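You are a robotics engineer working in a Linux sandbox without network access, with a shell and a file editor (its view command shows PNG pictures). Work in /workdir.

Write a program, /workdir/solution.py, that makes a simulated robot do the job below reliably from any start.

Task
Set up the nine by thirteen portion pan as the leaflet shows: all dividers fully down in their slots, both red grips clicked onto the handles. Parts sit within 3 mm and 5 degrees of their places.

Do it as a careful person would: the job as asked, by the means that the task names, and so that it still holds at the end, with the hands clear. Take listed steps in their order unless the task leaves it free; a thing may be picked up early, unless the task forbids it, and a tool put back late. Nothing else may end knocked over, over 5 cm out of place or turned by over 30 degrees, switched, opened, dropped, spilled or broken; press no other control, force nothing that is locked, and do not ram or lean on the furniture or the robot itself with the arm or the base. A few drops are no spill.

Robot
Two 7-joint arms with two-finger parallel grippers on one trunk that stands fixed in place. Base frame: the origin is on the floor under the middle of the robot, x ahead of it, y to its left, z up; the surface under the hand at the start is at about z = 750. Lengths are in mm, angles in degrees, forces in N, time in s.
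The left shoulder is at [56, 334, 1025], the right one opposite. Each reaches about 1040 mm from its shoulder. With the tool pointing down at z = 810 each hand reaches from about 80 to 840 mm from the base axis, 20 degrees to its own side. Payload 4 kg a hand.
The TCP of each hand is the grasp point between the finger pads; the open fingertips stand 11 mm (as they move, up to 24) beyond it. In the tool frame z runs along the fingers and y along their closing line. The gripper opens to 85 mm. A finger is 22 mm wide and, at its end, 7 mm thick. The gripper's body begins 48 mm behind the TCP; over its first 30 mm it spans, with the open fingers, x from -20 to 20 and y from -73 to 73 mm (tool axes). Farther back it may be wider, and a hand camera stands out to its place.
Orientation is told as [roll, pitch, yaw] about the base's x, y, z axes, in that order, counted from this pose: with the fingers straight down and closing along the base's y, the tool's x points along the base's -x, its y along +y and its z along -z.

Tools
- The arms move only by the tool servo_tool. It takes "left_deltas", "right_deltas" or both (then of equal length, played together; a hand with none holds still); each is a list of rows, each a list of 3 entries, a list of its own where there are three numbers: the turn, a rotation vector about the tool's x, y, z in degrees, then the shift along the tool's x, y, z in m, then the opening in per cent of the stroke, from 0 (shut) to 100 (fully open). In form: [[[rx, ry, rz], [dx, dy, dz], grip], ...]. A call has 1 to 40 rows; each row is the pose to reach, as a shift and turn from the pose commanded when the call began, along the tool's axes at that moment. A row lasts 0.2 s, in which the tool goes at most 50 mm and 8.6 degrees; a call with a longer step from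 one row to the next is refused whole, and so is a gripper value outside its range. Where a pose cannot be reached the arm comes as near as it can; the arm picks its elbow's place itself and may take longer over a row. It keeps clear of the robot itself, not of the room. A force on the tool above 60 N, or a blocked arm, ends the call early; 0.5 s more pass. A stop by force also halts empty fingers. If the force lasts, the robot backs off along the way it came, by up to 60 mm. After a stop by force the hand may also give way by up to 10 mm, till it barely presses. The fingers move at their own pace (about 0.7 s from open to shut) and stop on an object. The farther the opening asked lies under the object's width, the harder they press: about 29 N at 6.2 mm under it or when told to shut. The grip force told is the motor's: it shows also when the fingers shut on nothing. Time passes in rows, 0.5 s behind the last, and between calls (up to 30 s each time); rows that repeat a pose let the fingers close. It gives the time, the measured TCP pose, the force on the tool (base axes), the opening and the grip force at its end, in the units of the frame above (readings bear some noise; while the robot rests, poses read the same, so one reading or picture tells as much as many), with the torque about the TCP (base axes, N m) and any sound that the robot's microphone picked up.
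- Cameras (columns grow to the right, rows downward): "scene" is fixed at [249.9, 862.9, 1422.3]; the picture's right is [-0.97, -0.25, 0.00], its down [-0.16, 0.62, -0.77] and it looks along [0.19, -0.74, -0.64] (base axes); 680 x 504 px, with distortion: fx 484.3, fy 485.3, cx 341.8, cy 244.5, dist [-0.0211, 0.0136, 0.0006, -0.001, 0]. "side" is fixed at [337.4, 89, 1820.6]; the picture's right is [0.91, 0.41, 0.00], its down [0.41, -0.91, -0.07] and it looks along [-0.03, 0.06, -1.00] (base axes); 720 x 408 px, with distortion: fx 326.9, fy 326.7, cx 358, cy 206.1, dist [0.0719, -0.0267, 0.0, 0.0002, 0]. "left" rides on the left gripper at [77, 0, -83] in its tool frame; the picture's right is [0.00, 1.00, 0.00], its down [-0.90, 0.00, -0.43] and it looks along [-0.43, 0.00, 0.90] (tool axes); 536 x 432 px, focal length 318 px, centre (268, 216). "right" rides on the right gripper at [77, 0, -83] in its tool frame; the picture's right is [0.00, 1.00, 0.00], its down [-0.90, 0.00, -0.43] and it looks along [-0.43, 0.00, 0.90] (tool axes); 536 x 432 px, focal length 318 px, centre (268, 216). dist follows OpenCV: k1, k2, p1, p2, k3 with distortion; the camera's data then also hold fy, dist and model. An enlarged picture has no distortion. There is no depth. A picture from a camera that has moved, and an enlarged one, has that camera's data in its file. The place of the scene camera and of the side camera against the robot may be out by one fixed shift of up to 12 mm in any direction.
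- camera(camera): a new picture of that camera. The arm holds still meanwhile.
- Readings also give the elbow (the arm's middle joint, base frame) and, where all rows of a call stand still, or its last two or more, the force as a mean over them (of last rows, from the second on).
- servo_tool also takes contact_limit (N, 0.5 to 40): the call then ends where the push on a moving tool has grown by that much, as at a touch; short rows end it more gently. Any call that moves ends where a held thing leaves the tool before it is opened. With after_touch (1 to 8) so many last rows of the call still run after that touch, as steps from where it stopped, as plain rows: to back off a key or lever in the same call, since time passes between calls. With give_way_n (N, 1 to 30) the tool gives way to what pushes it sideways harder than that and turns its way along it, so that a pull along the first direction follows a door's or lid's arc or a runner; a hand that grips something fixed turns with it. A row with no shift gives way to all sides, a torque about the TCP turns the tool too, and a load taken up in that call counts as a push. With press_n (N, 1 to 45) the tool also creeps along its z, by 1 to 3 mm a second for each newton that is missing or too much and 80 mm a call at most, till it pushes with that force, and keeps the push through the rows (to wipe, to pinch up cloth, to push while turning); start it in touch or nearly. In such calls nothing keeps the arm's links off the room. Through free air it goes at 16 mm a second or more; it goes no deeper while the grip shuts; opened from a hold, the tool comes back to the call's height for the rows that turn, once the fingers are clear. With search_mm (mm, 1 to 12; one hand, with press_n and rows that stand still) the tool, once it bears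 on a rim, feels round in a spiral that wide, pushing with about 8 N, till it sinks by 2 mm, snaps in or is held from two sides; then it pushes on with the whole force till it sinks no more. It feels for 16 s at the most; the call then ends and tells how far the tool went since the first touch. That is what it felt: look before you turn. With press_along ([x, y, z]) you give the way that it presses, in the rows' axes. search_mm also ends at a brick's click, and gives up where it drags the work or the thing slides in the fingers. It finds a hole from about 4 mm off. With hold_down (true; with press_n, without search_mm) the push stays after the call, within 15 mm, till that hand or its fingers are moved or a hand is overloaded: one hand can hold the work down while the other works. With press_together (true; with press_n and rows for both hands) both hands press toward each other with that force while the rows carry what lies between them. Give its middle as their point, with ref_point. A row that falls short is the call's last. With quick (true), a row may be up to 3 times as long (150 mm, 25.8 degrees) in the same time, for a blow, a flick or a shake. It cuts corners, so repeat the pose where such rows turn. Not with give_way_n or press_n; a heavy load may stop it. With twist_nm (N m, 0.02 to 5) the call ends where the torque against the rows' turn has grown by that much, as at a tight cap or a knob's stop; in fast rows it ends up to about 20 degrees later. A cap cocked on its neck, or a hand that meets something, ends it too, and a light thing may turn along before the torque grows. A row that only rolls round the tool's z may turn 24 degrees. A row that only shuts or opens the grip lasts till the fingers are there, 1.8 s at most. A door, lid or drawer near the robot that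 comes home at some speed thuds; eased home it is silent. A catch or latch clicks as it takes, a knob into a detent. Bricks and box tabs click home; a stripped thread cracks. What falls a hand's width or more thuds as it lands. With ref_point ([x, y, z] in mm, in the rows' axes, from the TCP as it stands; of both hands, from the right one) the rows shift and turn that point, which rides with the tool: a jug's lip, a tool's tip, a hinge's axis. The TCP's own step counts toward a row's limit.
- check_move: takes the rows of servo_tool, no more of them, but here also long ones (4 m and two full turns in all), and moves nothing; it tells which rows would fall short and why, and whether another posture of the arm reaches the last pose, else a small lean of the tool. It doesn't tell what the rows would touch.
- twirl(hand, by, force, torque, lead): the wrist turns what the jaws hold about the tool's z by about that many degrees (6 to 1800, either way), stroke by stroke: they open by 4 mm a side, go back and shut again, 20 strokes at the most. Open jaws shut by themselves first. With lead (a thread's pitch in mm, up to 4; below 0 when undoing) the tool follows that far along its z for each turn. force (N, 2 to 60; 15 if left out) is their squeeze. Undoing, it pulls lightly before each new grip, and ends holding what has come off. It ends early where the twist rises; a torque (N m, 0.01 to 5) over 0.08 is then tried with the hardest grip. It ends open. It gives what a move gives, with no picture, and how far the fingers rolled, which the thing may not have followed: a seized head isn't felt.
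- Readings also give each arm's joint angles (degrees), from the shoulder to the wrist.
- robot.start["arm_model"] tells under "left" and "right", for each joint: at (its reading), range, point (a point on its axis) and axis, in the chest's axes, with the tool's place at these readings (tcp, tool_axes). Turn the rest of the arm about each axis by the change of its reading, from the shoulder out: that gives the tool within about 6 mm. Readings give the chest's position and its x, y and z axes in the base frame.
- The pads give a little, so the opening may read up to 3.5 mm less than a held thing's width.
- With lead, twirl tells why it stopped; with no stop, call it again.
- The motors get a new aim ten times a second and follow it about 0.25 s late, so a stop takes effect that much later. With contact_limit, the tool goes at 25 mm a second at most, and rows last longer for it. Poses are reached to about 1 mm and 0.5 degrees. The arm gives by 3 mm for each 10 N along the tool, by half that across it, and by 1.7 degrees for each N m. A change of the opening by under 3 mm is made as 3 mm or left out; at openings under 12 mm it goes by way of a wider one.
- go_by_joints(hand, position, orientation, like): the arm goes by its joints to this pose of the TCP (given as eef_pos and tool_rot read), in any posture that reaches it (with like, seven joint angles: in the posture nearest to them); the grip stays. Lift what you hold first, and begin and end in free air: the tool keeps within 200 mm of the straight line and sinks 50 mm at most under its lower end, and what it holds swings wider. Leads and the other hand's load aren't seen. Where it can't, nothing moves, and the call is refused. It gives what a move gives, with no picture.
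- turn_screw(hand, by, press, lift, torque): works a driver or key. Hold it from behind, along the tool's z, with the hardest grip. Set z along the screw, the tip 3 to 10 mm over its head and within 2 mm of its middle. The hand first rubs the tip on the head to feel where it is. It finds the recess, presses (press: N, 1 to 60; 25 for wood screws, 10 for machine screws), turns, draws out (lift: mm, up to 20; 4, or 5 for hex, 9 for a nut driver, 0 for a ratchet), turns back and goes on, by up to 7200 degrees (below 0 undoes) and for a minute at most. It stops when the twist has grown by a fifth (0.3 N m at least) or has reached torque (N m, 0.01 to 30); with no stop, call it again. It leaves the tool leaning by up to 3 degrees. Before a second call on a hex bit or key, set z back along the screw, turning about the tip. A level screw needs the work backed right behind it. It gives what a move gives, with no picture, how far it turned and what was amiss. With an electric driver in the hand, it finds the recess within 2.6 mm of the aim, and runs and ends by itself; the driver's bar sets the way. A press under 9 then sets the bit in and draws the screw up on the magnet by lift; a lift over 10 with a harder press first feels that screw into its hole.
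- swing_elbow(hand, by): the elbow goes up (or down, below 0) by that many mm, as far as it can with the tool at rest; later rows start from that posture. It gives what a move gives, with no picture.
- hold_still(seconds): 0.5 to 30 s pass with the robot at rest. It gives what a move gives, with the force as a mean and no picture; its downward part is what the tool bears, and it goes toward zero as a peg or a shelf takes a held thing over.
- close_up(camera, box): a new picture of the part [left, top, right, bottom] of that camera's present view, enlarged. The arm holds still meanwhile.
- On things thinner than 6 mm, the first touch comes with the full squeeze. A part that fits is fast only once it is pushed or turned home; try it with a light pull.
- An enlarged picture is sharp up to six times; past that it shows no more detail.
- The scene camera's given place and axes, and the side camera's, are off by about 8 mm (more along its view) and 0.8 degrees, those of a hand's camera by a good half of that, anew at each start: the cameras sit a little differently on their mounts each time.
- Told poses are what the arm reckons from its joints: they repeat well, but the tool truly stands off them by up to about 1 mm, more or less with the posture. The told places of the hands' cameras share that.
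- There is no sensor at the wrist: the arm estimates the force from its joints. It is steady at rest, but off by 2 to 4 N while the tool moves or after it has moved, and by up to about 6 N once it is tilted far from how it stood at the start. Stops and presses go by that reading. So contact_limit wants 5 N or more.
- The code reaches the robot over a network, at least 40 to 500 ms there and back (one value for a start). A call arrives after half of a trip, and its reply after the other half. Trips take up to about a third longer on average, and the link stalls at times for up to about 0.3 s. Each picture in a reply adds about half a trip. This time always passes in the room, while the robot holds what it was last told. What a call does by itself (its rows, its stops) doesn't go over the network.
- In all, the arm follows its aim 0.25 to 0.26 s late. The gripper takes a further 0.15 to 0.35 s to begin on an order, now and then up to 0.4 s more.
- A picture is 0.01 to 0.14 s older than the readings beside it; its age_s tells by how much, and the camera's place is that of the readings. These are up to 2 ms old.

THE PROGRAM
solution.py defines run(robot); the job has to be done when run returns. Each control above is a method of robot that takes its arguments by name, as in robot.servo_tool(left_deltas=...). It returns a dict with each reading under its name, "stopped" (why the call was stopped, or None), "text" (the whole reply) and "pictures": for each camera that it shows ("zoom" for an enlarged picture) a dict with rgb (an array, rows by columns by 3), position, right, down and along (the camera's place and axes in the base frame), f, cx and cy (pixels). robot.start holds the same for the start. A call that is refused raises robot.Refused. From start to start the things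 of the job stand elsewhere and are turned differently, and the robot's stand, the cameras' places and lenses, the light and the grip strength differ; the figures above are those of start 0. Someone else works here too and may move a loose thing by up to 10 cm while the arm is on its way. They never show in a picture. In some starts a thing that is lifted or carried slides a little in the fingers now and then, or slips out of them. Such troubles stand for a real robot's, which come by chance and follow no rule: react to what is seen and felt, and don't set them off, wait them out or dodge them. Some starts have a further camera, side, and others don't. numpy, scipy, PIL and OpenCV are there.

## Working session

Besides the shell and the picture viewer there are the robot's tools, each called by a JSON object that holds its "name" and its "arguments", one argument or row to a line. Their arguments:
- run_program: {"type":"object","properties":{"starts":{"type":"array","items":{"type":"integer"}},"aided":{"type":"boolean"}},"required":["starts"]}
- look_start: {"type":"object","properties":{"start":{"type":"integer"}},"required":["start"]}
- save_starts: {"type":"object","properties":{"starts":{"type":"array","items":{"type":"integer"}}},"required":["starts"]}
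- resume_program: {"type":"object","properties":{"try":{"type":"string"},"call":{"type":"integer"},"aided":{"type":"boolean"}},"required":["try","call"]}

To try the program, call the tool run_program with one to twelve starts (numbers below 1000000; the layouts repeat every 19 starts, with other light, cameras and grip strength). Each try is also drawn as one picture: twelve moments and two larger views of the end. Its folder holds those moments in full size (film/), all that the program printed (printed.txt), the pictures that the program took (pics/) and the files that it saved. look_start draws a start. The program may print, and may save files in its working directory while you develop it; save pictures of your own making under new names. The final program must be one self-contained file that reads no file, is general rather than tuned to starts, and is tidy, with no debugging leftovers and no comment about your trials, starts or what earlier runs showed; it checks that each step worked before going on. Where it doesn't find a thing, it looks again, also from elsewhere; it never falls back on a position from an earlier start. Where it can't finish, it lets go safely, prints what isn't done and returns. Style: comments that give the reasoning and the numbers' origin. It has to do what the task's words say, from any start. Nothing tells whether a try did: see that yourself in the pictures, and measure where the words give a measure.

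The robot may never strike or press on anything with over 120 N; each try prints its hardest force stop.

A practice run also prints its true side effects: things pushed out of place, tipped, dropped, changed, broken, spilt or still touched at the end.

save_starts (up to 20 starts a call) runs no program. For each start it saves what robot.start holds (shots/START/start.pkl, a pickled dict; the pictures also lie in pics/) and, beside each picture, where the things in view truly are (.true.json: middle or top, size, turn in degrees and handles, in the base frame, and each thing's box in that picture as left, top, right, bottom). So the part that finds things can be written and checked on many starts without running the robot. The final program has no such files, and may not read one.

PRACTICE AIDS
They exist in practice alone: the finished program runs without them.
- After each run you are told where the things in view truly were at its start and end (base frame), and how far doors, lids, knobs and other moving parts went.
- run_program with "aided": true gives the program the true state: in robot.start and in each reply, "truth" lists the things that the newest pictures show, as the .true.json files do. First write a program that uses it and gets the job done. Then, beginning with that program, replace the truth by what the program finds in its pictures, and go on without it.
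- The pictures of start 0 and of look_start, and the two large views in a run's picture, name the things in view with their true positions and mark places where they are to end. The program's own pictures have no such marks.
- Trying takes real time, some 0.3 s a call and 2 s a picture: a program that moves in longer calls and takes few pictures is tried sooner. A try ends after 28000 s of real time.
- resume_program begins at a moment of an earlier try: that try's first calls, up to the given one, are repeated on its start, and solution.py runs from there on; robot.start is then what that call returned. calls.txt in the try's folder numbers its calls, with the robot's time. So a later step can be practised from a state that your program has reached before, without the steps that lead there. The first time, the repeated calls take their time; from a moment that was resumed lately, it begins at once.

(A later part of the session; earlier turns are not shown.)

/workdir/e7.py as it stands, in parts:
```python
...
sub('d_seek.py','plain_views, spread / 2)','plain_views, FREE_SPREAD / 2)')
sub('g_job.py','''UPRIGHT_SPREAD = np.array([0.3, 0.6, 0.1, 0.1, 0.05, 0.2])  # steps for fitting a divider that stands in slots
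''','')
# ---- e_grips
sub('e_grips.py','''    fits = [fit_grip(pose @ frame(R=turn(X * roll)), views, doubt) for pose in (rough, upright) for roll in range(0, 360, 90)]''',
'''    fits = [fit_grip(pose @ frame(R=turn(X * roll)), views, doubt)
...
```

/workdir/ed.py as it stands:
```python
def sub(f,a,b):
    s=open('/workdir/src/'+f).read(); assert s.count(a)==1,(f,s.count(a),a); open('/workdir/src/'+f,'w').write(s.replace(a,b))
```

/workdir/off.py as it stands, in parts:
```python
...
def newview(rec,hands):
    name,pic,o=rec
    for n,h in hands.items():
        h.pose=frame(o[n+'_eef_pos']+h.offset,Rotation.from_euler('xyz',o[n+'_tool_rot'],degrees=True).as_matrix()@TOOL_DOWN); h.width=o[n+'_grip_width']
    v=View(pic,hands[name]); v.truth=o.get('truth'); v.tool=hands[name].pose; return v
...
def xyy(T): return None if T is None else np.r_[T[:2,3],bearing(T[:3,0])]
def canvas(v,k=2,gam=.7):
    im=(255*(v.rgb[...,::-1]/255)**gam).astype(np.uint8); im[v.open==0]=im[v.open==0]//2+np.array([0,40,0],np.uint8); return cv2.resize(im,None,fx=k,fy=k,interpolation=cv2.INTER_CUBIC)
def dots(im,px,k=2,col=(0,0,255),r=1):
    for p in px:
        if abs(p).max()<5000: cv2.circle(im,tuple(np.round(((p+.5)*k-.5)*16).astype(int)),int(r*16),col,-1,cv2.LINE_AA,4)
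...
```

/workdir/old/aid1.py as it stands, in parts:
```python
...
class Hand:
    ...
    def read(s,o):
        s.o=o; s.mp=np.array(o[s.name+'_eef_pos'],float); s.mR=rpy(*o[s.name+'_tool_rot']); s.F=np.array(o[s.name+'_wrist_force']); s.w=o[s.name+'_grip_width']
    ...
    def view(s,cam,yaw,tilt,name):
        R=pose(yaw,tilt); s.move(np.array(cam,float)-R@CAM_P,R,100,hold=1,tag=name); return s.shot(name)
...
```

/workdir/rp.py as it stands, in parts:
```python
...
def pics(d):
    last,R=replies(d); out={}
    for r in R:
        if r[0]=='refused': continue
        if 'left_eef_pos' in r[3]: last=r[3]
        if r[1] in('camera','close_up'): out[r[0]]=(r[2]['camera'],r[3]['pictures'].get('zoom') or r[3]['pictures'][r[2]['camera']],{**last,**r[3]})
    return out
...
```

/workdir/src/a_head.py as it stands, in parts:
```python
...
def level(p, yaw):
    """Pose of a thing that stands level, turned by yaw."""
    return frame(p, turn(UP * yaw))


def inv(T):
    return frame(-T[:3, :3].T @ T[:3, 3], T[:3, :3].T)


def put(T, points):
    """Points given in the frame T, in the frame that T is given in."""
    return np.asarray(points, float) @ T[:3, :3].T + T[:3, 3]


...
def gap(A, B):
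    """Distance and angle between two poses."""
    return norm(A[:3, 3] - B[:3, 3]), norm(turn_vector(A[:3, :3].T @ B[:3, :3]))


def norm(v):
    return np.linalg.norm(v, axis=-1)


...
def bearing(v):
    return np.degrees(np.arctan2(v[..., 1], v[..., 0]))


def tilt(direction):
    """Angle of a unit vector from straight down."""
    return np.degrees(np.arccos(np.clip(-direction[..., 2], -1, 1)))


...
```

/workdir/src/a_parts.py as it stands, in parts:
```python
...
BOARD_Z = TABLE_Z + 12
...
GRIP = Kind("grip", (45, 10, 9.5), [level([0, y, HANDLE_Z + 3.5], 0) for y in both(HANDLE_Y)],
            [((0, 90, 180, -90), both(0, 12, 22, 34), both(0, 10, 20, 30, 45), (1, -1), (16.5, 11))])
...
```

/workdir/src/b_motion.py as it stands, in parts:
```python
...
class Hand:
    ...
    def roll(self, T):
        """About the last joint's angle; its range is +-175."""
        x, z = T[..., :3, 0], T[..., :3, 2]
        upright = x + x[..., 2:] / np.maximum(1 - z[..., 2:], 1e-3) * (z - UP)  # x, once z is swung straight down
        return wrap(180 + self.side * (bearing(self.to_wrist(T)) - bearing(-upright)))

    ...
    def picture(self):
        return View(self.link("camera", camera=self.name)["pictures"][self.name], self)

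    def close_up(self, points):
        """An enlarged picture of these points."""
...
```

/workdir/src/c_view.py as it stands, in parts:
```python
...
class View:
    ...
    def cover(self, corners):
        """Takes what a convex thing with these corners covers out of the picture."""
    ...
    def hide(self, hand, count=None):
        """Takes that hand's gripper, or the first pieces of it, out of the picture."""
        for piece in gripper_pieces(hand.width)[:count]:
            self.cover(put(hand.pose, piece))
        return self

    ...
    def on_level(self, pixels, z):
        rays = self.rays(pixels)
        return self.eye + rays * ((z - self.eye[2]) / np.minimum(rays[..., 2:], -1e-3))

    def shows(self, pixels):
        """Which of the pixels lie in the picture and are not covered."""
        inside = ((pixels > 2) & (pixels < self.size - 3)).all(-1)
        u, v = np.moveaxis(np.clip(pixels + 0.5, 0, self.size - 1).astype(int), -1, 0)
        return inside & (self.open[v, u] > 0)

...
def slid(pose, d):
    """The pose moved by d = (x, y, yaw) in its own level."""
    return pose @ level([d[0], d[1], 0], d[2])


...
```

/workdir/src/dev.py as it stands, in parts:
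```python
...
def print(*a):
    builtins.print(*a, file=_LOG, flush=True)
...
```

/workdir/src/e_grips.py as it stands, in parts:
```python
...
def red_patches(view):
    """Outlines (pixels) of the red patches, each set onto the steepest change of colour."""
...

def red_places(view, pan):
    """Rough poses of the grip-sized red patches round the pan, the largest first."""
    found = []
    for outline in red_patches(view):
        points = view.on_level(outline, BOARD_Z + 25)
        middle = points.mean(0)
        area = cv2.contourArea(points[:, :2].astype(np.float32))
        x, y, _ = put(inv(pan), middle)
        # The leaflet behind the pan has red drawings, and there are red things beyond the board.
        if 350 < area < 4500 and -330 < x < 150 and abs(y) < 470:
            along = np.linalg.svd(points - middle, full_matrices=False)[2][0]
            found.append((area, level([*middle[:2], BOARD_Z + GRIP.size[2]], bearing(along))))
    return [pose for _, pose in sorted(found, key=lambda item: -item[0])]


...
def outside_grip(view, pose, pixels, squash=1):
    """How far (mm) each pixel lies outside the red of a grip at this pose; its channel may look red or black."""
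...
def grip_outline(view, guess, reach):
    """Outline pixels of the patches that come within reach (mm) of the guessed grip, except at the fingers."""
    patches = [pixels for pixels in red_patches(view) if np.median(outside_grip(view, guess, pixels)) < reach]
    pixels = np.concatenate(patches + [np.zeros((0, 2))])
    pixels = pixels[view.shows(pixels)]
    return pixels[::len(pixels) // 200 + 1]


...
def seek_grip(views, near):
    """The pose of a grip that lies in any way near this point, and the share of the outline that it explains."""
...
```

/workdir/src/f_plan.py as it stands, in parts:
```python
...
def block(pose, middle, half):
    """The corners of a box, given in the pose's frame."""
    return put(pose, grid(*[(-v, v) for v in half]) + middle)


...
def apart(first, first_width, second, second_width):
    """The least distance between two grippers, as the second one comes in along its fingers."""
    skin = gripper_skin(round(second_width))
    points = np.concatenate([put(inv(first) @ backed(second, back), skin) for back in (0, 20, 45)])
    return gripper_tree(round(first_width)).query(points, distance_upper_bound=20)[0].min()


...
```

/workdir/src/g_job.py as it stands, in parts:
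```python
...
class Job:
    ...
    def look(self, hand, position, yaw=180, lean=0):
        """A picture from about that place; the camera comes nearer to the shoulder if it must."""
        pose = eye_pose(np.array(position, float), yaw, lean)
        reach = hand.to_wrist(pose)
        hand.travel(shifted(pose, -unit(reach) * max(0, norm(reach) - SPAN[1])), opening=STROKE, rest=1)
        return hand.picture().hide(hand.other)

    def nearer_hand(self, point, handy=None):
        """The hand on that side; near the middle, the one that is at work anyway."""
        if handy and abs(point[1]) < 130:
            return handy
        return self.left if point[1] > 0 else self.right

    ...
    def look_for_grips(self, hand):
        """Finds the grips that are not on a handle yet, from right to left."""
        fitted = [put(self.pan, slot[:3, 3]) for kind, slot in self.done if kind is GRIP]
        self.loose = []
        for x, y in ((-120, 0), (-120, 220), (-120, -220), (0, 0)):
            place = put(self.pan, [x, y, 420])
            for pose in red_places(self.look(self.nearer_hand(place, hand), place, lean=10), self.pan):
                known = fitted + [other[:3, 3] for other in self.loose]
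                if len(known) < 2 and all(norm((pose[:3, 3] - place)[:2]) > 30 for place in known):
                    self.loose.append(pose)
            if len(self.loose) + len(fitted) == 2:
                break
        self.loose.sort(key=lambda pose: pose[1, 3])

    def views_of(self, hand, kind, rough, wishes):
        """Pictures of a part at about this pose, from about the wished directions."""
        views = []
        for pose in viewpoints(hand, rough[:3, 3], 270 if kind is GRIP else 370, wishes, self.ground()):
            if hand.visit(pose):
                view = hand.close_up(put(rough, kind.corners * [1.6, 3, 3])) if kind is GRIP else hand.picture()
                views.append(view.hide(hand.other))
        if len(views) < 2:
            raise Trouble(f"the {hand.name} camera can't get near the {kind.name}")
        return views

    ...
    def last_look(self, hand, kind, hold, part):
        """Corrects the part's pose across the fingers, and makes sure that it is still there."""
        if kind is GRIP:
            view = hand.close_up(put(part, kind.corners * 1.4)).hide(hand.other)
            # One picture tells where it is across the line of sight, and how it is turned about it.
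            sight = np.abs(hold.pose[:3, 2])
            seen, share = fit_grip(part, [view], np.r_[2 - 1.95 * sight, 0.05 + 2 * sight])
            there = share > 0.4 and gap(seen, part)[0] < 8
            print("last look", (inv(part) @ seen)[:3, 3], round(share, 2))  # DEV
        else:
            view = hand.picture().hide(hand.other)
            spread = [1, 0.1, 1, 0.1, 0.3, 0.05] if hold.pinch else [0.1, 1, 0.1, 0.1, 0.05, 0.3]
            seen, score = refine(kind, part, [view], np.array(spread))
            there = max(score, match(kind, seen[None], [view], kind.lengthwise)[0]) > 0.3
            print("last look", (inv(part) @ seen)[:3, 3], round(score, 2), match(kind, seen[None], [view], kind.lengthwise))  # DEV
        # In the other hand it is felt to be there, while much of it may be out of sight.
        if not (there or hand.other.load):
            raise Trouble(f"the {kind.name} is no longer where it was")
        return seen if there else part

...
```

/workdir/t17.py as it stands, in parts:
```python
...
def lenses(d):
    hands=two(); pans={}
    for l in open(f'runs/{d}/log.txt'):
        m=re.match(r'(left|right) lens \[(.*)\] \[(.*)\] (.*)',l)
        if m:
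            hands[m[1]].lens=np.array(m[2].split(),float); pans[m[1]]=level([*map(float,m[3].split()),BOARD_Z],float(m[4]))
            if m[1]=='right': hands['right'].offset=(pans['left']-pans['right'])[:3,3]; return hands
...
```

```bash
cd /workdir && cat src/b_motion.py
```

```text
# ---------------------------------------------------------------- the arms

WRIST_BACK = 310.0                # from the TCP back to the wrist's middle (arm_model)
UPPER_ARM, FOREARM = 421.0, 314.0
SPAN = (275.0, 705.0)             # shoulder to wrist that the elbow's range allows with ease
CARRY_Z = RACK_TOP + 25           # a load passes over all the parts, even if it sags in the fingers
TRAVEL_Z = RACK_TOP + 90          # empty fingers also pass over a part that lies askew
# Balls that enclose hand and wrist: x, y, z in the tool's frame, and radius.
HAND_BALLS = np.array([[0, 32, -5, 28], [0, -32, -5, 28], [0, 48, -65, 32], [0, -48, -65, 32], [77, 0, -95, 32],
                       [0, 0, -120, 62], [0, 0, -180, 70], [0, 0, -245, 55], [0, 0, -310, 55]], float)
HAND_CORNERS = np.concatenate(gripper_pieces(20))


def backed(T, by):
    """The tool's pose, drawn back along its fingers."""
    return T @ frame([0, 0, -by])


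class Link:
    """Makes the calls and keeps the newest readings, which both hands share."""

    def __init__(self, robot):
        self.robot, self.reply = robot, robot.start
        self.clicks = 0

    def __call__(self, control, **arguments):
        try:
            reply = getattr(self.robot, control)(**arguments)
        except self.robot.Refused as refusal:
            raise Trouble(f"{control} was refused: {refusal}")
        if "left_eef_pos" in reply:
            self.reply = reply
        self.clicks += any("heard" in line and ("snap" in line or "click" in line)
                           for line in reply["text"].splitlines())
        return reply


class Hand:
    """One arm with its gripper and camera."""

    def __init__(self, link, name):
        self.link, self.name = link, name
        self.side = 1 if name == "left" else -1
        self.shoulder = np.array([60.0, 330.0 * self.side, 1025.0])
        self.other = None
        self.offset = np.zeros(3)     # brings this arm's told places into line with the other's
        self.lens = np.zeros(7)       # the camera's mounting error, see View
        self.aim = self.pose          # the commanded pose, from which the rows count
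        self.opening = STROKE         # the commanded opening
        self.load = None              # the kind of part in the fingers,
        self.hold = None              # how they hold it,
        self.held = None              # and its pose in the tool's frame

    def reading(self, name):
        return self.link.reply[f"{self.name}_{name}"]

    @property
    def pose(self):
        R = Rotation.from_euler("xyz", self.reading("tool_rot"), degrees=True).as_matrix()
        return frame(self.reading("eef_pos") + self.offset, R @ TOOL_DOWN)

    @property
    def home(self):
        """Beside the work, out of the other arm's way; a load stays over the table."""
        return frame([450, 450 * self.side, 1060] if self.load else [420, 600 * self.side, 1060], pointing(180))

    @property
    def width(self):
        return self.reading("grip_width")

    # ---- reach; these take one pose or an array of poses

    def to_wrist(self, T):
        return T[..., :3, 3] - WRIST_BACK * T[..., :3, 2] - self.shoulder

    def to_elbow(self, T):
        """From the shoulder to the elbow, with the elbow up."""
        reach = self.to_wrist(T)
        size = norm(reach)[..., None]
        along = np.minimum((UPPER_ARM ** 2 - FOREARM ** 2 + size ** 2) / (2 * size), UPPER_ARM)
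        square = unit(np.cross(np.cross(reach, UP), reach))
        return along * unit(reach) + np.sqrt(UPPER_ARM ** 2 - along ** 2) * square

    def roll(self, T):
        """About the last joint's angle; its range is +-175."""
        x, z = T[..., :3, 0], T[..., :3, 2]
        upright = x + x[..., 2:] / np.maximum(1 - z[..., 2:], 1e-3) * (z - UP)  # x, once z is swung straight down
        return wrap(180 + self.side * (bearing(self.to_wrist(T)) - bearing(-upright)))

    def bend(self, T):
        """The wrist's angle; below 0 it is bent backwards, and on the way there it may flip over."""
        upper, z = self.to_elbow(T), T[..., :3, 2]
        fore = unit(self.to_wrist(T) - upper)
        inwards = (np.cross(np.cross(upper, fore), fore) * z).sum(-1)
        return np.copysign(np.degrees(np.arccos(np.clip((fore * z).sum(-1), -1, 1))), inwards + 1e-9)

    def strain(self, T):
        """By how much (mm or degrees) the pose is out of easy reach; 0 if it is not."""
        reach = norm(self.to_wrist(T))
        return np.max([0 * reach, SPAN[0] - reach, reach - SPAN[1], np.abs(self.bend(T)) - 108,
                       np.abs(self.roll(T)) - 150 + 0.4 * tilt(T[..., :3, 2])], 0)

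    def balls(self, T=None):
        """Balls that enclose arm and load as they stand, or as they would at T."""
        pose = self.pose if T is None else T
        elbow = np.array(self.reading("elbow")) if T is None else self.shoulder + self.to_elbow(T)
        arm = np.r_[np.linspace(self.shoulder, elbow, 7), np.linspace(elbow, self.shoulder + self.to_wrist(pose), 6)]
        load = put(pose @ self.held, np.linspace(-X, X, 9) * self.load.half) if self.load else np.zeros((0, 3))
        return (np.r_[put(pose, HAND_BALLS[:, :3]), arm, load],
                np.r_[HAND_BALLS[:, 3], np.full(len(arm), 55), np.full(len(load), 25)])

    def keeps_clear(self, tool):
        """Whether the hand can get to this pose while the other one is parked."""
        return self.room([tool, self.raised(backed(tool, 55))], self.other.home) > 25

    def room(self, poses, other_at=None):
        """The least distance from the other arm over these poses."""
        theirs, their_radii = self.other.balls(other_at)
        return min((norm(mine[:, None] - theirs) - radii[:, None] - their_radii).min()
                   for mine, radii in map(self.balls, poses))

    # ---- moves

    def row(self, T):
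        """The servo_tool row that leads from the aim to T."""
        step = inv(self.aim) @ T
        return [turn_vector(step[:3, :3]).tolist(), (step[:3, 3] / 1000).tolist(),
                float(np.clip(self.opening / STROKE * 100, 0, 100))]

    def can_reach(self, way):
        rows = [self.row(T) for T in way[::-1][::len(way) // 30 + 1][::-1]]
        return "fall short" not in self.link("check_move", **{self.name + "_deltas": rows})["text"]

    def move(self, *goals, opening=None, step=40, swing=8, rest=0, **options):
        """Goes through the goals in straight lines. False if it was stopped or fell short."""
        if opening is not None:
            self.opening = opening
        way = path([self.aim, *(goals or [self.aim])], step, swing)
        way += way[-1:] * rest
        for first in range(0, len(way), 40):
            part = way[first:first + 40]
            reply = self.link("servo_tool", **{self.name + "_deltas": [self.row(T) for T in part]}, **options)
            # After a stop, at the end of its reach or while it presses, the robot aims at where the tool is.
            ended = reply["stopped"] or f"{self.name} hand out of reach" in reply["text"]
            self.aim = self.pose if ended or "press_n" in options else part[-1]
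            self.check_load()
            self.other.check_load()
            if ended:
                return False
        return True

    def check_load(self):
        """Raises Dropped if the robot says so, or if the fingers have shut farther than the part allows."""
        gone = f"({self.name} hand): the held thing left" in self.link.reply["text"]
        if self.load and (gone or self.width < (self.hold.width + self.hold.closed) / 2 - 0.2):
            name, self.load, self.aim = self.load.name, None, self.pose
            raise Dropped(f"a {name} slipped out of the {self.name} hand", self)

    def go(self, *goals, **options):
        """A move through free air, which has to arrive."""
        for _ in range(3):
            self.move(*goals, **options)
            distance, angle = gap(goals[-1], self.pose)
            there = distance < 3 and angle < 2.5 and not self.link.reply["stopped"]
            # Poses are reached to 1 mm; more than that is left over from a touch, where the arm gave way.
            if not there or (distance > 1.3 and options.get("rest")):
                self.aim = self.pose
            if there:
                return
            if self.link.reply["stopped"] or distance > 40:
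                break
            goals, options = goals[-1:], dict(step=10, swing=3, rest=2)
        raise Trouble(f"the {self.name} hand did not get to {np.round(goals[-1][:3, 3])}")

    def trim(self):
        """Lets the next move make up for most of what the tool stands off its aim; all of it would overshoot."""
        error = inv(self.aim) @ self.pose
        self.aim = nudged(self.aim, 0.6 * np.r_[error[:3, 3], turn_vector(error[:3, :3])])

    def raised(self, T):
        """T, lifted till hand and load are clear of all that stands on the board."""
        corners = np.r_[HAND_CORNERS, put(self.held, self.load.corners)] if self.load else HAND_CORNERS
        return shifted(T, UP * max(0, (CARRY_Z if self.load else TRAVEL_Z) - put(T, corners)[:, 2].min()))

    def way_to(self, goal):
        """Up, across and down to the goal, with the wrist's roll inside its range."""
        stops = [self.raised(self.aim), self.raised(goal)]
        rolls = self.roll(np.array(stops[:1] + path(stops, 60, 20)))
        if np.abs(np.diff(rolls)).max() > 180:
            # The short way round crosses the joint's stop: go through the middle of its range.
            middle = (stops[0][:3, 3] + stops[1][:3, 3]) / 2
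            ahead = bearing(middle - self.shoulder) + 180
            stops[1:1] = [frame(middle, pointing(ahead - self.side * 0.4 * roll)) for roll in rolls[[0, -1]]]
        way = [self.raised(T) for T in stops[:1] + path(stops, 29, 5.9)] + [goal]
        return [T for T, before in zip(way, [self.aim] + way) if max(gap(T, before)) > 0.01] or [goal]

    def travel(self, goal, **options):
        """Goes to the goal over the top of everything; the other arm makes way if it has to."""
        if self.wound and not self.load:
            self.park()
        # Even a parked arm may lean its elbow inwards.
        for hand, give_way in ((self.other, Hand.park), (self, Hand.park), (self.other, Hand.unwind)):
            if self.crowded(goal) and not hand.load:
                give_way(hand)
        if self.crowded(goal):
            raise Trouble(f"the other arm is in the way of the {self.name} one")
        self.go(*self.way_to(goal), **options)

    def visit(self, goal):
        """Takes the open hand to a place to look from; False if it can't get there."""
        try:
            self.travel(goal, opening=STROKE, rest=1)
        except Dropped:
            raise
        except Trouble:
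            self.park()
            return False
        return True

    def crowded(self, goal):
        """Whether the way leads too near the other arm; the robot doesn't keep the two apart."""
        return self.room(self.way_to(goal)) < min(20, self.room([self.aim]) - 5)

    @property
    def wound(self):
        """Close to the shoulder the first and third joints wind against each other, towards their stops."""
        q = self.reading("joint angles")
        return q[1] < 0 or abs(q[0]) > 100 or abs(q[2]) > 85 or abs(q[4]) > 110

    @property
    def parked(self):
        return gap(self.aim, self.home)[0] < 5

    def park(self):
        if not self.parked:
            if self.crowded(self.home):
                # Draw back along the fingers and outwards before turning.
                self.move(self.raised(shifted(backed(self.aim, 40), Y * self.side * 100)))
            self.move(*self.way_to(self.home))
        if not self.parked or (self.wound and not self.load):
            self.unwind()

    def unwind(self):
        """Home by the joints, into the plain elbow-up posture for which strain() holds."""
        plain = np.array([-bearing(self.to_wrist(self.home)) * self.side, 15, 0, 90, 0, 75, self.roll(self.home)])
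        if not self.go_by_joints(self.home, plain):
            # A wide change of posture takes the tool too far off its line for one call.
            for q in np.linspace(self.reading("joint angles"), plain, 5)[1:-1]:
                stop = self.pose_at(q)
                self.go_by_joints(shifted(stop, UP * max(0, self.home[2, 3] - stop[2, 3])), q)
            if not self.go_by_joints(self.home, plain) and not self.parked:
                raise Trouble(f"the {self.name} arm can't get back")

    def go_by_joints(self, goal, like):
        try:
            self.link("go_by_joints", hand=self.name, position=(goal[:3, 3] - self.offset).tolist(), like=like.tolist(),
                      orientation=Rotation.from_matrix(goal[:3, :3] @ TOOL_DOWN).as_euler("xyz", degrees=True).tolist())
        except Trouble:
            return False
        self.aim = goal if max(gap(goal, self.pose)) < 3 else self.pose
        self.check_load()
        return self.aim is goal

    def pose_at(self, q):
        """The tool's pose at these joint angles."""
        model = self.link.robot.start["arm_model"][self.name]
        T = frame(UP * self.shoulder[2])
        for by, point, axis in zip(q - model["at"], np.array(model["point"]), np.array(model["axis"])):
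            T = T @ frame(point, turn(axis * by)) @ frame(-point)
        return T @ frame(model["tcp"], np.transpose(model["tool_axes"]))

    # ---- pictures

    def picture(self):
        return View(self.link("camera", camera=self.name)["pictures"][self.name], self)

    def close_up(self, points):
        """An enlarged picture of these points."""
        local = put(inv(self.pose @ CAMERA), points)
        pixels = PICTURE / 2 + FOCAL * local[:, :2] / np.maximum(local[:, 2:], 1)
        shape = PICTURE / PICTURE[1]
        half = np.clip((np.ptp(pixels, axis=0) / shape).max(), PICTURE[1] / 5, PICTURE[1]) / 2 * shape
        middle = np.clip((pixels.max(0) + pixels.min(0)) / 2, half, PICTURE - half)
        box = [int(v) for v in np.r_[middle - half, middle + half]]
        return View(self.link("close_up", camera=self.name, box=box)["pictures"]["zoom"], self)


def path(stops, step, swing):
    """Poses along straight lines through the stops, at most step mm and swing degrees apart."""
    poses = []
    for start, goal in zip(stops, stops[1:]):
        distance, angle = gap(start, goal)
        count = int(max(1, np.ceil(distance / step), np.ceil(angle / swing)))
        by = turn_vector(start[:3, :3].T @ goal[:3, :3])
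        poses += [frame(start[:3, 3] + (goal[:3, 3] - start[:3, 3]) * k / count,
                        start[:3, :3] @ turn(by * k / count)) for k in range(1, count + 1)]
    return poses


def eye_pose(position, yaw, lean=0):
    """Tool pose with the camera at the position, looking lean degrees from straight down."""
    R = pointing(yaw, CAMERA_LEAN - lean)
    return frame(position - R @ CAMERA[:3, 3], R)
```

```bash
cd /workdir && sed -n 1,110p src/c_view.py; cat off.py t17.py t29.py src/x_force.py src/x_loop.py src/x_dump.py
```

```text
# ---------------------------------------------------------------- pictures

class View:
    """A hand camera's picture, with the camera's place.

    hand.lens corrects the told camera: a shift and a turn in its own axes, and
    the focal length in per cent.
    """

    def __init__(self, picture, hand):
        self.hand = hand
        self.rgb = picture["rgb"].astype(np.float32)
        axes = np.array([picture["right"], picture["down"], picture["along"]]).T
        self.told = frame(picture["position"], Rotation.from_matrix(axes).as_matrix())
        self.f = picture["f"]
        self.centre = np.array([picture["cx"], picture["cy"]]) - 0.5  # pixel middles are whole numbers here
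        self.size = np.array(self.rgb.shape[1::-1])
        self.warmth = self.rgb[..., 0] - self.rgb[..., 2]  # wood is warm, pan and steel are not
        # Edge strengths are taken on the root of the brightness, which evens out the grain.
        root = cv2.GaussianBlur(np.sqrt(self.rgb + 4), (0, 0), 0.8)
        self.slopes = np.dstack([cv2.Sobel(root, -1, 1, 0, scale=1 / 8), cv2.Sobel(root, -1, 0, 1, scale=1 / 8)])
        self.open = np.ones(self.rgb.shape[:2], np.uint8)
        self.hide(hand, 6)

    def cover(self, corners):
        """Takes what a convex thing with these corners covers out of the picture."""
        local = put(inv(self.camera()), corners)
        if local[:, 2].max() > 5:
            pixels = self.centre + self.f * local[:, :2] / np.maximum(local[:, 2:], 5)
            hull = cv2.convexHull(np.clip(pixels, -2e4, 2e4).astype(np.int32))
            cv2.fillConvexPoly(self.open, hull, 0)
            cv2.polylines(self.open, [hull], True, 0, 7)
        return self

    def hide(self, hand, count=None):
        """Takes that hand's gripper, or the first pieces of it, out of the picture."""
        for piece in gripper_pieces(hand.width)[:count]:
            self.cover(put(hand.pose, piece))
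        return self

    def without(self, corners):
        view = copy.copy(self)
        view.open = self.open.copy()
        return view.cover(corners)

    def without_edges(self, boxes):
        """A copy without the long edges of these boxes, given by their corners."""
        view = copy.copy(self)
        view.open = self.open.copy()
        for corners in boxes:
            pixels = np.clip(np.rint(self.pixels(corners)), -2e4, 2e4).astype(int).tolist()
            for i, j in itertools.product(range(8), (1, 2, 4)):
                if i & j and norm(corners[i] - corners[i - j]) > 80:
                    cv2.line(view.open, pixels[i], pixels[i - j], 0, 3)
        return view

    def camera(self, lens=None):
        return nudged(shifted(self.told, self.hand.offset), self.hand.lens if lens is None else lens)

    @property
    def eye(self):
        return self.camera()[:3, 3]

    def focal(self, lens=None):
        return self.f * (1 + (self.hand.lens if lens is None else lens)[6] / 100)

    def pixels(self, points, lens=None):
        local = put(inv(self.camera(lens)), points)
        return self.centre + self.focal(lens) * local[..., :2] / np.maximum(local[..., 2:], 1)

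    def rays(self, pixels):
        flat = (np.asarray(pixels) - self.centre) / self.focal()
        return unit(np.concatenate([flat, np.ones_like(flat[..., :1])], -1) @ self.camera()[:3, :3].T)

    def on_level(self, pixels, z):
        rays = self.rays(pixels)
        return self.eye + rays * ((z - self.eye[2]) / np.minimum(rays[..., 2:], -1e-3))

    def shows(self, pixels):
        """Which of the pixels lie in the picture and are not covered."""
        inside = ((pixels > 2) & (pixels < self.size - 3)).all(-1)
        u, v = np.moveaxis(np.clip(pixels + 0.5, 0, self.size - 1).astype(int), -1, 0)
        return inside & (self.open[v, u] > 0)

    def normals(self, points, tangents):
        """The pixels of points on edges, and unit vectors across these edges in the picture."""
        pixels = self.pixels(points)
        along = unit(self.pixels(points + tangents) - pixels)
        return pixels, np.stack([along[..., 1], -along[..., 0]], -1)

    def from_above(self, image, origin, shape, scale, z):
        """The image redrawn as a map of the level z (rows along x), and where that map is valid."""
        cells = np.stack(np.meshgrid(np.arange(shape[0]), np.arange(shape[1]), [0], indexing="ij"), -1)[:, :, 0]
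        pixels = self.pixels(cells * scale + [origin[0], origin[1], z])
        return sample(image, pixels), self.shows(pixels)


def sample(image, pixels):
    """The image's values at any array of pixel places, interpolated."""
    flat = pixels.reshape(-1, 2).astype(np.float32)
    rows = np.concatenate([flat, np.zeros((-len(flat) % 1024, 2), np.float32)]).reshape(-1, 1024, 2)
    values = cv2.remap(image, rows, None, cv2.INTER_LINEAR, borderMode=cv2.BORDER_REPLICATE)
    return values.reshape(-1, *image.shape[2:])[:len(flat)].reshape(*pixels.shape[:-1], *image.shape[2:])


def peaks(profiles, offsets):
    """Place and height of each row's maximum; the height is 0 where that lies at the row's end."""
    rows, best = np.arange(len(profiles)), profiles.argmax(1)
import glob,pickle,sys,time,os
from rp import *
for f in ['a_head','a_parts','b_motion','c_view','d_plates','d_seek','e_grips','f_plan']:
    if os.path.exists(f'src/{f}.py'): exec(compile(open(f'src/{f}.py').read(),f,'exec'))
np.set_printoptions(legacy="1.25",precision=2,suppress=True,linewidth=200)
class FakeHand:
    def __init__(s,name): s.name=name; s.lens=np.zeros(7); s.offset=np.zeros(3); s.side=1 if name=='left' else -1
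def oldview(f,hands):
    d=pickle.load(open(f,'rb')); h=hands[d['hand']]; h.pose=frame(d['p']+h.offset,d['R']); h.width=d['w']; v=View(d['pic'],h); v.truth=d['truth']; v.tool=h.pose; return v
def newview(rec,hands):
    name,pic,o=rec
    for n,h in hands.items():
        h.pose=frame(o[n+'_eef_pos']+h.offset,Rotation.from_euler('xyz',o[n+'_tool_rot'],degrees=True).as_matrix()@TOOL_DOWN); h.width=o[n+'_grip_width']
    v=View(pic,hands[name]); v.truth=o.get('truth'); v.tool=hands[name].pose; return v
def two(): return {n:FakeHand(n) for n in ('left','right')}
def xyy(T): return None if T is None else np.r_[T[:2,3],bearing(T[:3,0])]
def canvas(v,k=2,gam=.7):
    im=(255*(v.rgb[...,::-1]/255)**gam).astype(np.uint8); im[v.open==0]=im[v.open==0]//2+np.array([0,40,0],np.uint8); return cv2.resize(im,None,fx=k,fy=k,interpolation=cv2.INTER_CUBIC)
def dots(im,px,k=2,col=(0,0,255),r=1):
    for p in px:
        if abs(p).max()<5000: cv2.circle(im,tuple(np.round(((p+.5)*k-.5)*16).astype(int)),int(r*16),col,-1,cv2.LINE_AA,4)
def six(A,B): D=inv(A)@B; return np.r_[D[:3,3],turn_vector(D[:3,:3])]
def thaw(z):
    h=FakeHand(z['name']); h.lens=z['lens']; h.offset=z['offset']; h.pose=z['told']@frame([0,0,-900]); h.width=85
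    v=View(dict(rgb=z['rgb'],position=z['told'][:3,3],right=z['told'][:3,0],down=z['told'][:3,1],along=z['told'][:3,2],f=z['f'],cx=z['centre'][0]+.5,cy=z['centre'][1]+.5),h); v.open=z['open']; return v
from off import *
import re
def lenses(d):
    hands=two(); pans={}
    for l in open(f'runs/{d}/log.txt'):
        m=re.match(r'(left|right) lens \[(.*)\] \[(.*)\] (.*)',l)
        if m:
            hands[m[1]].lens=np.array(m[2].split(),float); pans[m[1]]=level([*map(float,m[3].split()),BOARD_Z],float(m[4]))
            if m[1]=='right': hands['right'].offset=(pans['left']-pans['right'])[:3,3]; return hands
if __name__=='__main__':
  P0=[p.copy() for p in GRIP_PIECES]; res={}
  for d in sorted(glob.glob('runs/014_*')):
    d=d[5:]; P=pics(d); n=0; hands=lenses(d)
    for l in open(f'runs/{d}/log.txt'):
        m=re.match(r'\s+#(\d+) (\S+) (\S+)',l)
        if m: n=int(m[1])
        if l.startswith('in hand'):
            v=newview(P[n],hands); w=v.hand.width
            t=min((t for t in v.truth if 'grip' in t['name']),key=lambda t:norm(t['centre']-v.tool[:3,3]))
            if t['tilt']>5 or tilt(v.tool[:3,2])>6: continue
            guess=frame(t['centre'],v.tool[:3,:3]@TOOL_DOWN)
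            for name,sc in (('rigid',[1,1,1]),('y',[1,w/20,1]),('yz',[1,w/20,20/w]),('y2',[1,(w/20)**1.5,1])):
                GRIP_PIECES[:]=[p*sc for p in P0]
                seen,share=fit_grip(guess,[v],np.array([4,.2,.5,.1,.3,.1]))
                res.setdefault((name,w<19.5),[]).append(np.r_[six(guess,seen)[:3],tilt(-seen[:3,2])-t['tilt'],share])
  for k,r in res.items(): print(k,len(r),np.mean(r,0),np.std(r,0))
from t17 import *
import io,contextlib
# all recorded SEEN grip / CHECK groups: share and error
res=[]
for d in sorted(glob.glob('runs/01[4-9]_*')):
    d=d[5:]
    try: P=pics(d); hands=lenses(d)
    except Exception as e: continue
    if hands is None: continue
    cams=[]
    for l in open(f'runs/{d}/log.txt'):
        m=re.match(r'\s+#(\d+) (\S+) (\S+)',l)
        if m and m[2]=='close_up': cams.append(int(m[1]))
        if m and m[2]=='camera': cams=[]
        if l.startswith('SEEN grip') or l.startswith('CHECK'):
            cs=cams[-3:] if l[0]=='S' else cams[-2:]
            if not cs: continue
            views=[newview(P[c],hands) for c in cs]
            c=views[0]; ts=[t for v in views for t in (v.truth or []) if 'grip' in t['name']]
            if not ts: continue
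            t=min(ts,key=lambda t:norm(views[0].pixels(np.array(t['centre']))-c.size/2))
            with contextlib.redirect_stdout(io.StringIO()):
                if l[0]=='S': p,s=seek_grip(views,np.array(t['centre'])+[4,-4,3])
                else:
                    if t['tilt']>4: continue
                    p,s=fit_grip(level(np.array(t['centre'])+[1,1,0],t['yaw']+90),views,np.array([3,3,3,.3,3,3]))
            e=norm(p[:3,3]-t['centre']); a=abs(tilt(-p[:3,2])-t['tilt']); res.append((l[0]=='S',s,e,a))
            if e>3.5 or a>12 or s<.6: print(d,l[:5],cs,round(s,2),round(e,1),round(tilt(-p[:3,2])),t['tilt'],flush=True)
res=np.array(res,float)
for k in (1,0): r=res[res[:,0]==k]; print(len(r),'share',np.percentile(r[:,1],[0,5,50]),'err',np.percentile(r[:,2],[50,95,100]))


# dev: forced drops
DROP = dict(armed=False, left=0)
def freeze(v): return dict(rgb=v.rgb.astype(np.uint8),told=v.told,f=v.f,centre=v.centre,open=v.open,lens=v.hand.lens,offset=v.hand.offset,name=v.hand.name)
_init=Job.__init__
def init(self,robot):
    global JOB,RNG
    _init(self,robot); JOB=self; RNG=np.random.default_rng(int(robot.start['pictures']['left']['rgb'].sum())+SEED)
Job.__init__=init
def arm(kind):
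    DROP.update(armed=True,left=float(RNG.uniform(*RANGE[kind.name])),kind=kind)
def hook(spy,name,kw):
    if name!='servo_tool' or not DROP['armed']: return
    h=JOB.left if 'left_deltas' in kw else JOB.right
    if h.load is not DROP['kind'] or h.other.load: return
    rows=kw[h.name+'_deltas']; last=np.zeros(3)
    for k,r in enumerate(rows):
        DROP['left']-=np.linalg.norm(np.array(r[1])*1000-last); last=np.array(r[1])*1000
        if DROP['left']<0:
            new=[list(q) for q in rows[:k+2]]; new+=[list(new[-1]) for _ in range(3)]
            for q in new[k:]: q[2]=(h.hold.width+7)/.85
            new+=[[new[-1][0],new[-1][1],0.0] for _ in range(5)]
            kw[h.name+'_deltas']=new[:40]; kw.pop('contact_limit',None); DROP['armed']=False; print('FORCED DROP row',k,'of',len(rows)); return
def dev_setup(spy): spy.hook=hook
SEED=5
RANGE={'long divider':(20,330),'short divider':(20,330),'grip':(20,200)}
_fill=Job.fill
PLAN={}
def fill(self,kind,slot):
    if not PLAN: PLAN.update({LONG:set(RNG.choice(3,1)),SHORT:set(RNG.choice(6,2,False)),GRIP:set(RNG.choice(2,1))})
    if sum(k is kind for k,_ in self.done) in PLAN[kind]: arm(kind)
    _fill(self,kind,slot); DROP['armed']=False
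Job.fill=fill


# dev: samples for offline work
def _freeze(v): return dict(rgb=v.rgb.astype(np.uint8),told=v.told,f=v.f,centre=v.centre,open=v.open,lens=v.hand.lens,offset=v.hand.offset,name=v.hand.name)
_seek=seek_divider
def seek_divider(kind,views,rough,known):
    r=_seek(kind,views,rough,known)
    pickle.dump(dict(kind=kind.name,views=[_freeze(v) for v in views],rough=rough,known=known,result=r,truth=SPY.truth),open(f'seek{SPY.n:04d}.pkl','wb')); return r
_choose=choose_grasp
def choose_grasp(hands,kind,part,seat,ground,tried=()):
    r=_choose(hands,kind,part,seat,ground,tried); j=DUMP['job']
    if j.lost is not None: pickle.dump(dict(kind=kind.name,part=part,seat=seat,pan=j.pan,blocks=j.blocks(),tried=tried,hands=[h.name for h in hands],giver=j.holder and (j.holder.name,j.holder.pose,j.holder.width)),open(f'plan{SPY.n:04d}.pkl','wb'))
    return r
DUMP={}
_survey=Job.survey
def survey(self): DUMP['job']=self; _survey(self)
Job.survey=survey
```

```bash
cd /workdir && cat > t39.py <<'EOF'
from t17 import *
# how far the outline of single patches lies outside one rough grip, over all overview pictures of some runs
res=[]
for d in sorted(glob.glob('runs/02[0-5]_*'))[::2]+['runs/025_start131']:
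    d=d[5:]
    try: P=pics(d); hands=lenses(d)
    except Exception as e: continue
    if hands is None: continue
    L=open(f'runs/{d}/log.txt').read()
    m=re.search(r'left lens \[(.*)\] \[(.*)\] (.*)',L); pan=level([*map(float,m[2].split()),BOARD_Z],float(m[3]))
    for n in P:
        name,pic,o=P[n]
        if pic['f']>330: continue
        z=pic['position'][2]-BOARD_Z
        if not (410<z<430 and abs(tilt(np.array(pic['along']))-10)<2): continue
        v=newview(P[n],hands)
        for outline in red_patches(v):
            points=v.on_level(outline,BOARD_Z+25); middle=points.mean(0)
            area=cv2.contourArea(points[:,:2].astype(np.float32)); x,y,_=put(inv(pan),middle)
            if 350<area<9000 and -330<x<150 and abs(y)<470:
                along=np.linalg.svd(points-middle,full_matrices=False)[2][0]
                mid=v.on_level(outline,BOARD_Z+10).mean(0)
                pose=level([*mid[:2],BOARD_Z+9.5],bearing(along))
                o=outside_grip(v,pose,outline)
                res.append((area,np.percentile(o,80),o.max()))
                if np.percentile(o,80)>5.5 or area>3200: print(d,n,round(area),round(x),round(y),np.percentile(o,80).round(1),o.max().round(1))
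res=np.array(res); print(len(res),np.percentile(res,[0,5,50,95,99,100],axis=0))
EOF
python t39.py 2>&1 | tail -40
```

```text
025_start131 839 4314 -181 -6 34.2 45.2
025_start131 841 3528 -176 1 24.3 45.9
025_start131 858 3398 -181 2 25.8 44.7
025_start131 860 4259 -181 11 32.8 51.6
025_start131 862 4305 -182 -7 32.7 45.7
025_start131 864 3523 -177 1 24.6 45.8
025_start131 881 3400 -180 2 25.6 44.9
025_start131 883 4257 -181 11 32.7 51.7
025_start131 885 4314 -181 -6 34.4 45.0
025_start131 887 3536 -176 1 24.2 46.3
025_start131 901 3369 -180 2 25.5 45.9
025_start131 903 4273 -181 11 32.5 51.9
025_start131 905 4318 -181 -7 32.7 45.9
025_start131 907 3525 -176 1 23.7 46.0
025_start131 924 3381 -180 2 26.1 45.3
025_start131 926 4272 -181 11 32.3 51.2
025_start131 928 4315 -181 -7 33.5 45.6
025_start131 930 3536 -176 1 24.5 47.0
025_start131 943 3401 -180 2 25.8 45.4
025_start131 945 4268 -181 11 32.3 51.3
025_start131 947 4321 -181 -7 33.7 45.7
025_start131 949 3521 -177 1 24.2 46.2
025_start131 962 3397 -180 2 26.1 45.0
025_start131 964 4271 -181 11 32.7 51.4
025_start131 966 4325 -182 -7 34.0 45.2
025_start131 968 3527 -176 1 23.3 46.1
025_start131 982 3391 -181 2 25.7 45.4
025_start131 984 4273 -181 11 32.3 51.3
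025_start131 986 4307 -182 -6 32.8 46.2
025_start131 988 3519 -176 2 23.9 46.1
025_start131 1005 3412 -180 2 25.9 45.4
025_start131 1007 4237 -181 11 32.5 51.8
025_start131 1009 4309 -181 -7 33.3 45.7
025_start131 1011 3544 -176 1 24.5 45.9
376 [[1531.88   -0.65    0.07]
 [1642.97   -0.4     0.4 ]
 [1866.14    0.18    1.48]
 [4314.11   33.58   51.31]
 [4321.4    34.55   51.89]
 [4324.73   34.56   52.06]]
```

```bash
cd /workdir && cat > /tmp/e.py <<'EOF'
from ed import sub
sub('e_grips.py','''def red_places(view, pan):
    """Rough poses of the grip-sized red patches round the pan, the largest first."""
    found = []
    for outline in red_patches(view):
        points = view.on_level(outline, BOARD_Z + 25)
        middle = points.mean(0)
        area = cv2.contourArea(points[:, :2].astype(np.float32))
        x, y, _ = put(inv(pan), middle)
        # The leaflet behind the pan has red drawings, and there are red things beyond the board.
        if 350 < area < 4500 and -330 < x < 150 and abs(y) < 470:
            along = np.linalg.svd(points - middle, full_matrices=False)[2][0]
            found.append((area, level([*middle[:2], BOARD_Z + GRIP.size[2]], bearing(along))))
    return [pose for _, pose in sorted(found, key=lambda item: -item[0])]
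''','''def lying_under(view, pixels, height):
    """The pose of a grip on the board that lies along these pixels, if they are that high over it."""
    points = view.on_level(pixels, BOARD_Z + height)
    along = np.linalg.svd(points - points.mean(0), full_matrices=False)[2][0]
    return level([*points.mean(0)[:2], BOARD_Z + GRIP.size[2]], bearing(along))


def two_grips(view, outline):
    """The poses of two grips that lie so close together that they share this outline."""
    def poses(d, halves):
        return [slid(lying_under(view, half, 10), by) for half, by in zip(halves, d.reshape(2, 3))]

    def misses(d, halves):
        return np.min([outside_grip(view, pose, outline[::3]) for pose in poses(d, halves)], 0)

    cuts = [np.array_split(np.roll(outline, len(outline) * k // 12, 0), 2) for k in range(6)]
    fits = [(least_squares(misses, np.zeros(6), loss="soft_l1", max_nfev=15, args=[cut]), cut) for cut in cuts]
    fit, cut = min(fits, key=lambda item: item[0].cost)
    return poses(fit.x, cut)


def red_places(view, pan):
    """Rough poses of the grips in the red patches round the pan, the largest first."""
    found = []
    for outline in red_patches(view):
        area = cv2.contourArea(view.on_level(outline, BOARD_Z + 25)[:, :2].astype(np.float32))
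        pose = lying_under(view, outline, 25)
        x, y, _ = put(inv(pan), pose[:3, 3])
        # The leaflet behind the pan has red drawings, and there are red things beyond the board.
        if 350 < area < 6000 and -330 < x < 150 and abs(y) < 470:
            # Side by side, two grips stand out from one by 10 mm.
            single = np.percentile(outside_grip(view, lying_under(view, outline, 10), outline), 80) < 7
            found += [(area, pose) for pose in ([pose] if single else two_grips(view, outline))]
    return [pose for _, pose in sorted(found, key=lambda item: -item[0])]
''')
sub('e_grips.py','''    """Outline pixels of the patches that come within reach (mm) of the guessed grip, except at the fingers."""
    patches = [pixels for pixels in red_patches(view) if np.median(outside_grip(view, guess, pixels)) < reach]
    pixels = np.concatenate(patches + [np.zeros((0, 2))])
    pixels = pixels[view.shows(pixels)]
    return''','''    """Outline pixels of the patches that come within reach (mm) of the guessed grip, except the covered ones."""
    patches = [pixels[view.shows(pixels)] for pixels in red_patches(view)]
    patches = [pixels for pixels in patches if len(pixels) and np.median(outside_grip(view, guess, pixels)) < reach]
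    pixels = np.concatenate(patches + [np.zeros((0, 2))])
    return''')
EOF
python /tmp/e.py; grep -n "def slid" -A4 src/*.py; grep -n "" runs/025_start131/log.txt | sed -n '/#774/,/#790/p' | cut -c1-220 | head -40
```

```text
src/c_view.py:160:def slid(pose, d):
src/c_view.py-161-    """The pose moved by d = (x, y, yaw) in its own level."""
src/c_view.py-162-    return pose @ level([d[0], d[1], 0], d[2])
src/c_view.py-163-
src/c_view.py-164-
999:   #774 camera right  
1000:   #775 1780s l se [ 425.2  314.7 1081.5] [   0   16 -180] F [0 1 0] w 85.3 q [ 26  -4  21 106   3  62  -6]  
1001:   #776 camera left  
1002:   #777 1783s r se [ 425.2 -127.4 1081.5] [   0   15 -180] F [1 1 0] w 85.0 q [ 27   6  -9  96  11  66 -39]  
1003:   #778 camera right  
1004:   #779 1786s r se [ 544.3   93.6 1081.1] [   0   15 -180] F [ 0  0 -1] w 85.0 q [ 43  41  -9  43  17  86 -49]  
1005:   #780 camera right  
1006:   #781 1789s r se [388.6  50.2 941. ] [   0   15 -120] F [ 0  0 -1] w 85.0 q [ 25  26 -31 100  16  43  -2]  
1007:   #782 close_up right [136, 47, 396, 257] 
1008:   #783 1793s l se [ 420.6  599.4 1060.1] [  0   0 180] F [ 2  0 -1] w 85.3 q [ -8  22  43  81 -15  82  51]  
1009:   #784 1795s r se [404.6 140.  942.6] [  10  -13 -120] F [ 0 -2 -1] w 85.0 q [ 52  55 -20  43  25  98  -5]  
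1010:   #785 close_up right [137, 48, 387, 249] 
1011:   #786 1802s r se [393.2  22.7 931.7] [ -7 -26  91] F [ 1  2 -1] w 85.0 q [  31   19   -6  114  -30   29 -103]  
1012:   #787 close_up right [156, 48, 395, 240] 
1013:rolls [(-0.4, 1.0, 0), (0.0, 0.44, 0), (0.4, 0.44, 0), (-0.4, 0.58, 0), (-0.4, 1.0, 0), (0.0, 0.43, 0), (0.4, 0.44, 0), (-0.3, 0.55, 0)]
1014:SEEN grip [-217.9 -170.   167. ] x [0.3 0.3 0.9] z [ 0.4  0.8 -0.4] 1.0 err [ -40 -143  158] tilt 0
1015:PICK grip right [379.6 -75.3 929. ] {'roll': 180, 'along': 34, 'lean': -45, 'depth': 16.5, 'skew': 0}
1016:   #788 1815s r se [ 382.4  -94.  1034. ] [  -7   19 -125] F [ 0  2 -2] w 33.8 q [ -1   6 -27 107 -16  55  38]  
1017:   #789 close_up right [204, 168, 327, 268] 
1018:last look [0. 0. 0.] 0
1019:the grip is no longer where it was; trying again
1020:   #790 1818s r se [ 532.6   63.5 1033.2] [   0   25 -180] F [-1 -1 -1] w 85.3 q [ 50  31   1  73  21  61 -57]  
```

```bash
cd /workdir && cat > /tmp/e.py <<'EOF'
from ed import sub
sub('e_grips.py','''    return [pose for _, pose in sorted(found, key=lambda item: -item[0])]
''','''    poses = [pose for _, pose in sorted(found, key=lambda item: -item[0])]
    # Upside down, one grip may show as two strips 13 mm apart.
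    return [pose for k, pose in enumerate(poses) if all(gap(pose, larger)[0] > 17 for larger in poses[:k])]
''')
sub('g_job.py','''            place = put(self.pan, [x, y, 420])
            for pose in red_places(self.look(self.nearer_hand(place, hand), place, lean=10), self.pan):
                known = fitted + [other[:3, 3] for other in self.loose]
                if len(known) < 2 and all(norm((pose[:3, 3] - place)[:2]) > 30 for place in known):
                    self.loose.append(pose)
''','''            place, known = put(self.pan, [x, y, 420]), fitted + [pose[:3, 3] for pose in self.loose]
            poses = red_places(self.look(self.nearer_hand(place, hand), place, lean=10), self.pan)
            poses = [pose for pose in poses if all(norm((pose[:3, 3] - other)[:2]) > 30 for other in known)]
            self.loose += poses[:2 - len(known)]
''')
sub('g_job.py','''    def views_of(self, hand, kind, rough, wishes):''','''    def grip_view(self, hand, points):
        """An enlarged picture of these points, without the other hand and the other loose grip."""
        view = hand.close_up(points).hide(hand.other)
        for pose in self.loose:
            view.cover(block(pose, [0, 0, 0], GRIP.size + 3))
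        return view

    def views_of(self, hand, kind, rough, wishes):''')
sub('g_job.py','''                view = hand.close_up(put(rough, kind.corners * [1.6, 3, 3])) if kind is GRIP else hand.picture()
                views.append(view.hide(hand.other))
''','''                views.append(self.grip_view(hand, put(rough, kind.corners * [1.6, 3, 3])) if kind is GRIP
                             else hand.picture().hide(hand.other))
''')
sub('g_job.py','''            view = hand.close_up(put(part, kind.corners * 1.4)).hide(hand.other)
''','''            view = self.grip_view(hand, put(part, kind.corners * 1.4))
''')
EOF
python /tmp/e.py; cat > t40.py <<'EOF'
from t17 import *
d='025_start131'; P=pics(d); hands=lenses(d)
L=open(f'runs/{d}/log.txt').read()
m=re.search(r'left lens \[(.*)\] \[(.*)\] (.*)',L); pan=level([*map(float,m[2].split()),BOARD_Z],float(m[3]))
for n in (774,776,778,780):
    t=time.time(); v=newview(P[n],hands); ps=red_places(v,pan); print(n,[xyy(p) for p in ps],time.time()-t)
ps=red_places(newview(P[774],hands),pan); ims=[]
for k in (0,1):
    views=[newview(P[n],hands).cover(block(ps[1-k],[0,0,0],GRIP.size+3)) for n in (782,785,787)]
    p,s=seek_grip(views,ps[k][:3,3]); print(p[:3,3],bearing(p[:3,0]),p[:3,2],s)
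    for v in views:
        im=canvas(v,1); dots(im,grip_outline(v,p,8),1,(0,255,255)); dots(im,v.pixels(put(p,GRIP.corners)),1,(255,0,0),3); ims.append(im)
cv2.imwrite('v/a.png',np.vstack([np.hstack([cv2.resize(i,(450,360)) for i in ims[k:k+3]]) for k in (0,3)]))
print([ (t['name'],t['centre'],t['yaw'],t['tilt']) for t in v.truth if 'grip' in t['name']])
EOF
python t40.py
```

```text
774 [array([422.19,  70.3 ,  46.16]), array([ 410.04,  118.9 , -179.31])] 0.4693927764892578
776 [array([421.73,  69.77,  45.87]), array([ 410.  ,  118.36, -179.19])] 0.46280717849731445
778 [array([ 409.54,  118.96, -179.71]), array([420.88,  70.24,  46.36])] 0.47214460372924805
780 [array([421.6 ,  69.58,  45.8 ]), array([ 409.38,  118.29, -179.53])] 0.41585564613342285
rolls [(1.0, 0.89, 0.87), (-0.1, 0.76, 0.24), (-1.0, 0.86, 0.16), (0.0, 0.78, 0.14), (1.0, 0.89, 0.87), (-0.1, 0.76, 0.24), (-1.0, 0.86, 0.16), (0.0, 0.78, 0.14)]
[421.56  70.26 771.86] 45.69934589038267 [-0.02  0.01  1.  ] 0.8888316145866878
rolls [(1.0, 0.92, 0), (-0.1, 0.7, 0), (-1.0, 0.83, 0), (0.1, 0.78, 0), (1.0, 0.92, 0), (-0.1, 0.7, 0), (-1.0, 0.83, 0), (0.1, 0.78, 0)]
[410.33 119.08 771.2 ] -179.31612540019617 [ 0.   -0.01  1.  ] 0.9229638887210543
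[('silicone grip', [409.0, 117.0, 771.0], -89.0, 0), ('silicone grip', [420.0, 68.0, 771.0], -45.0, 0)]
```

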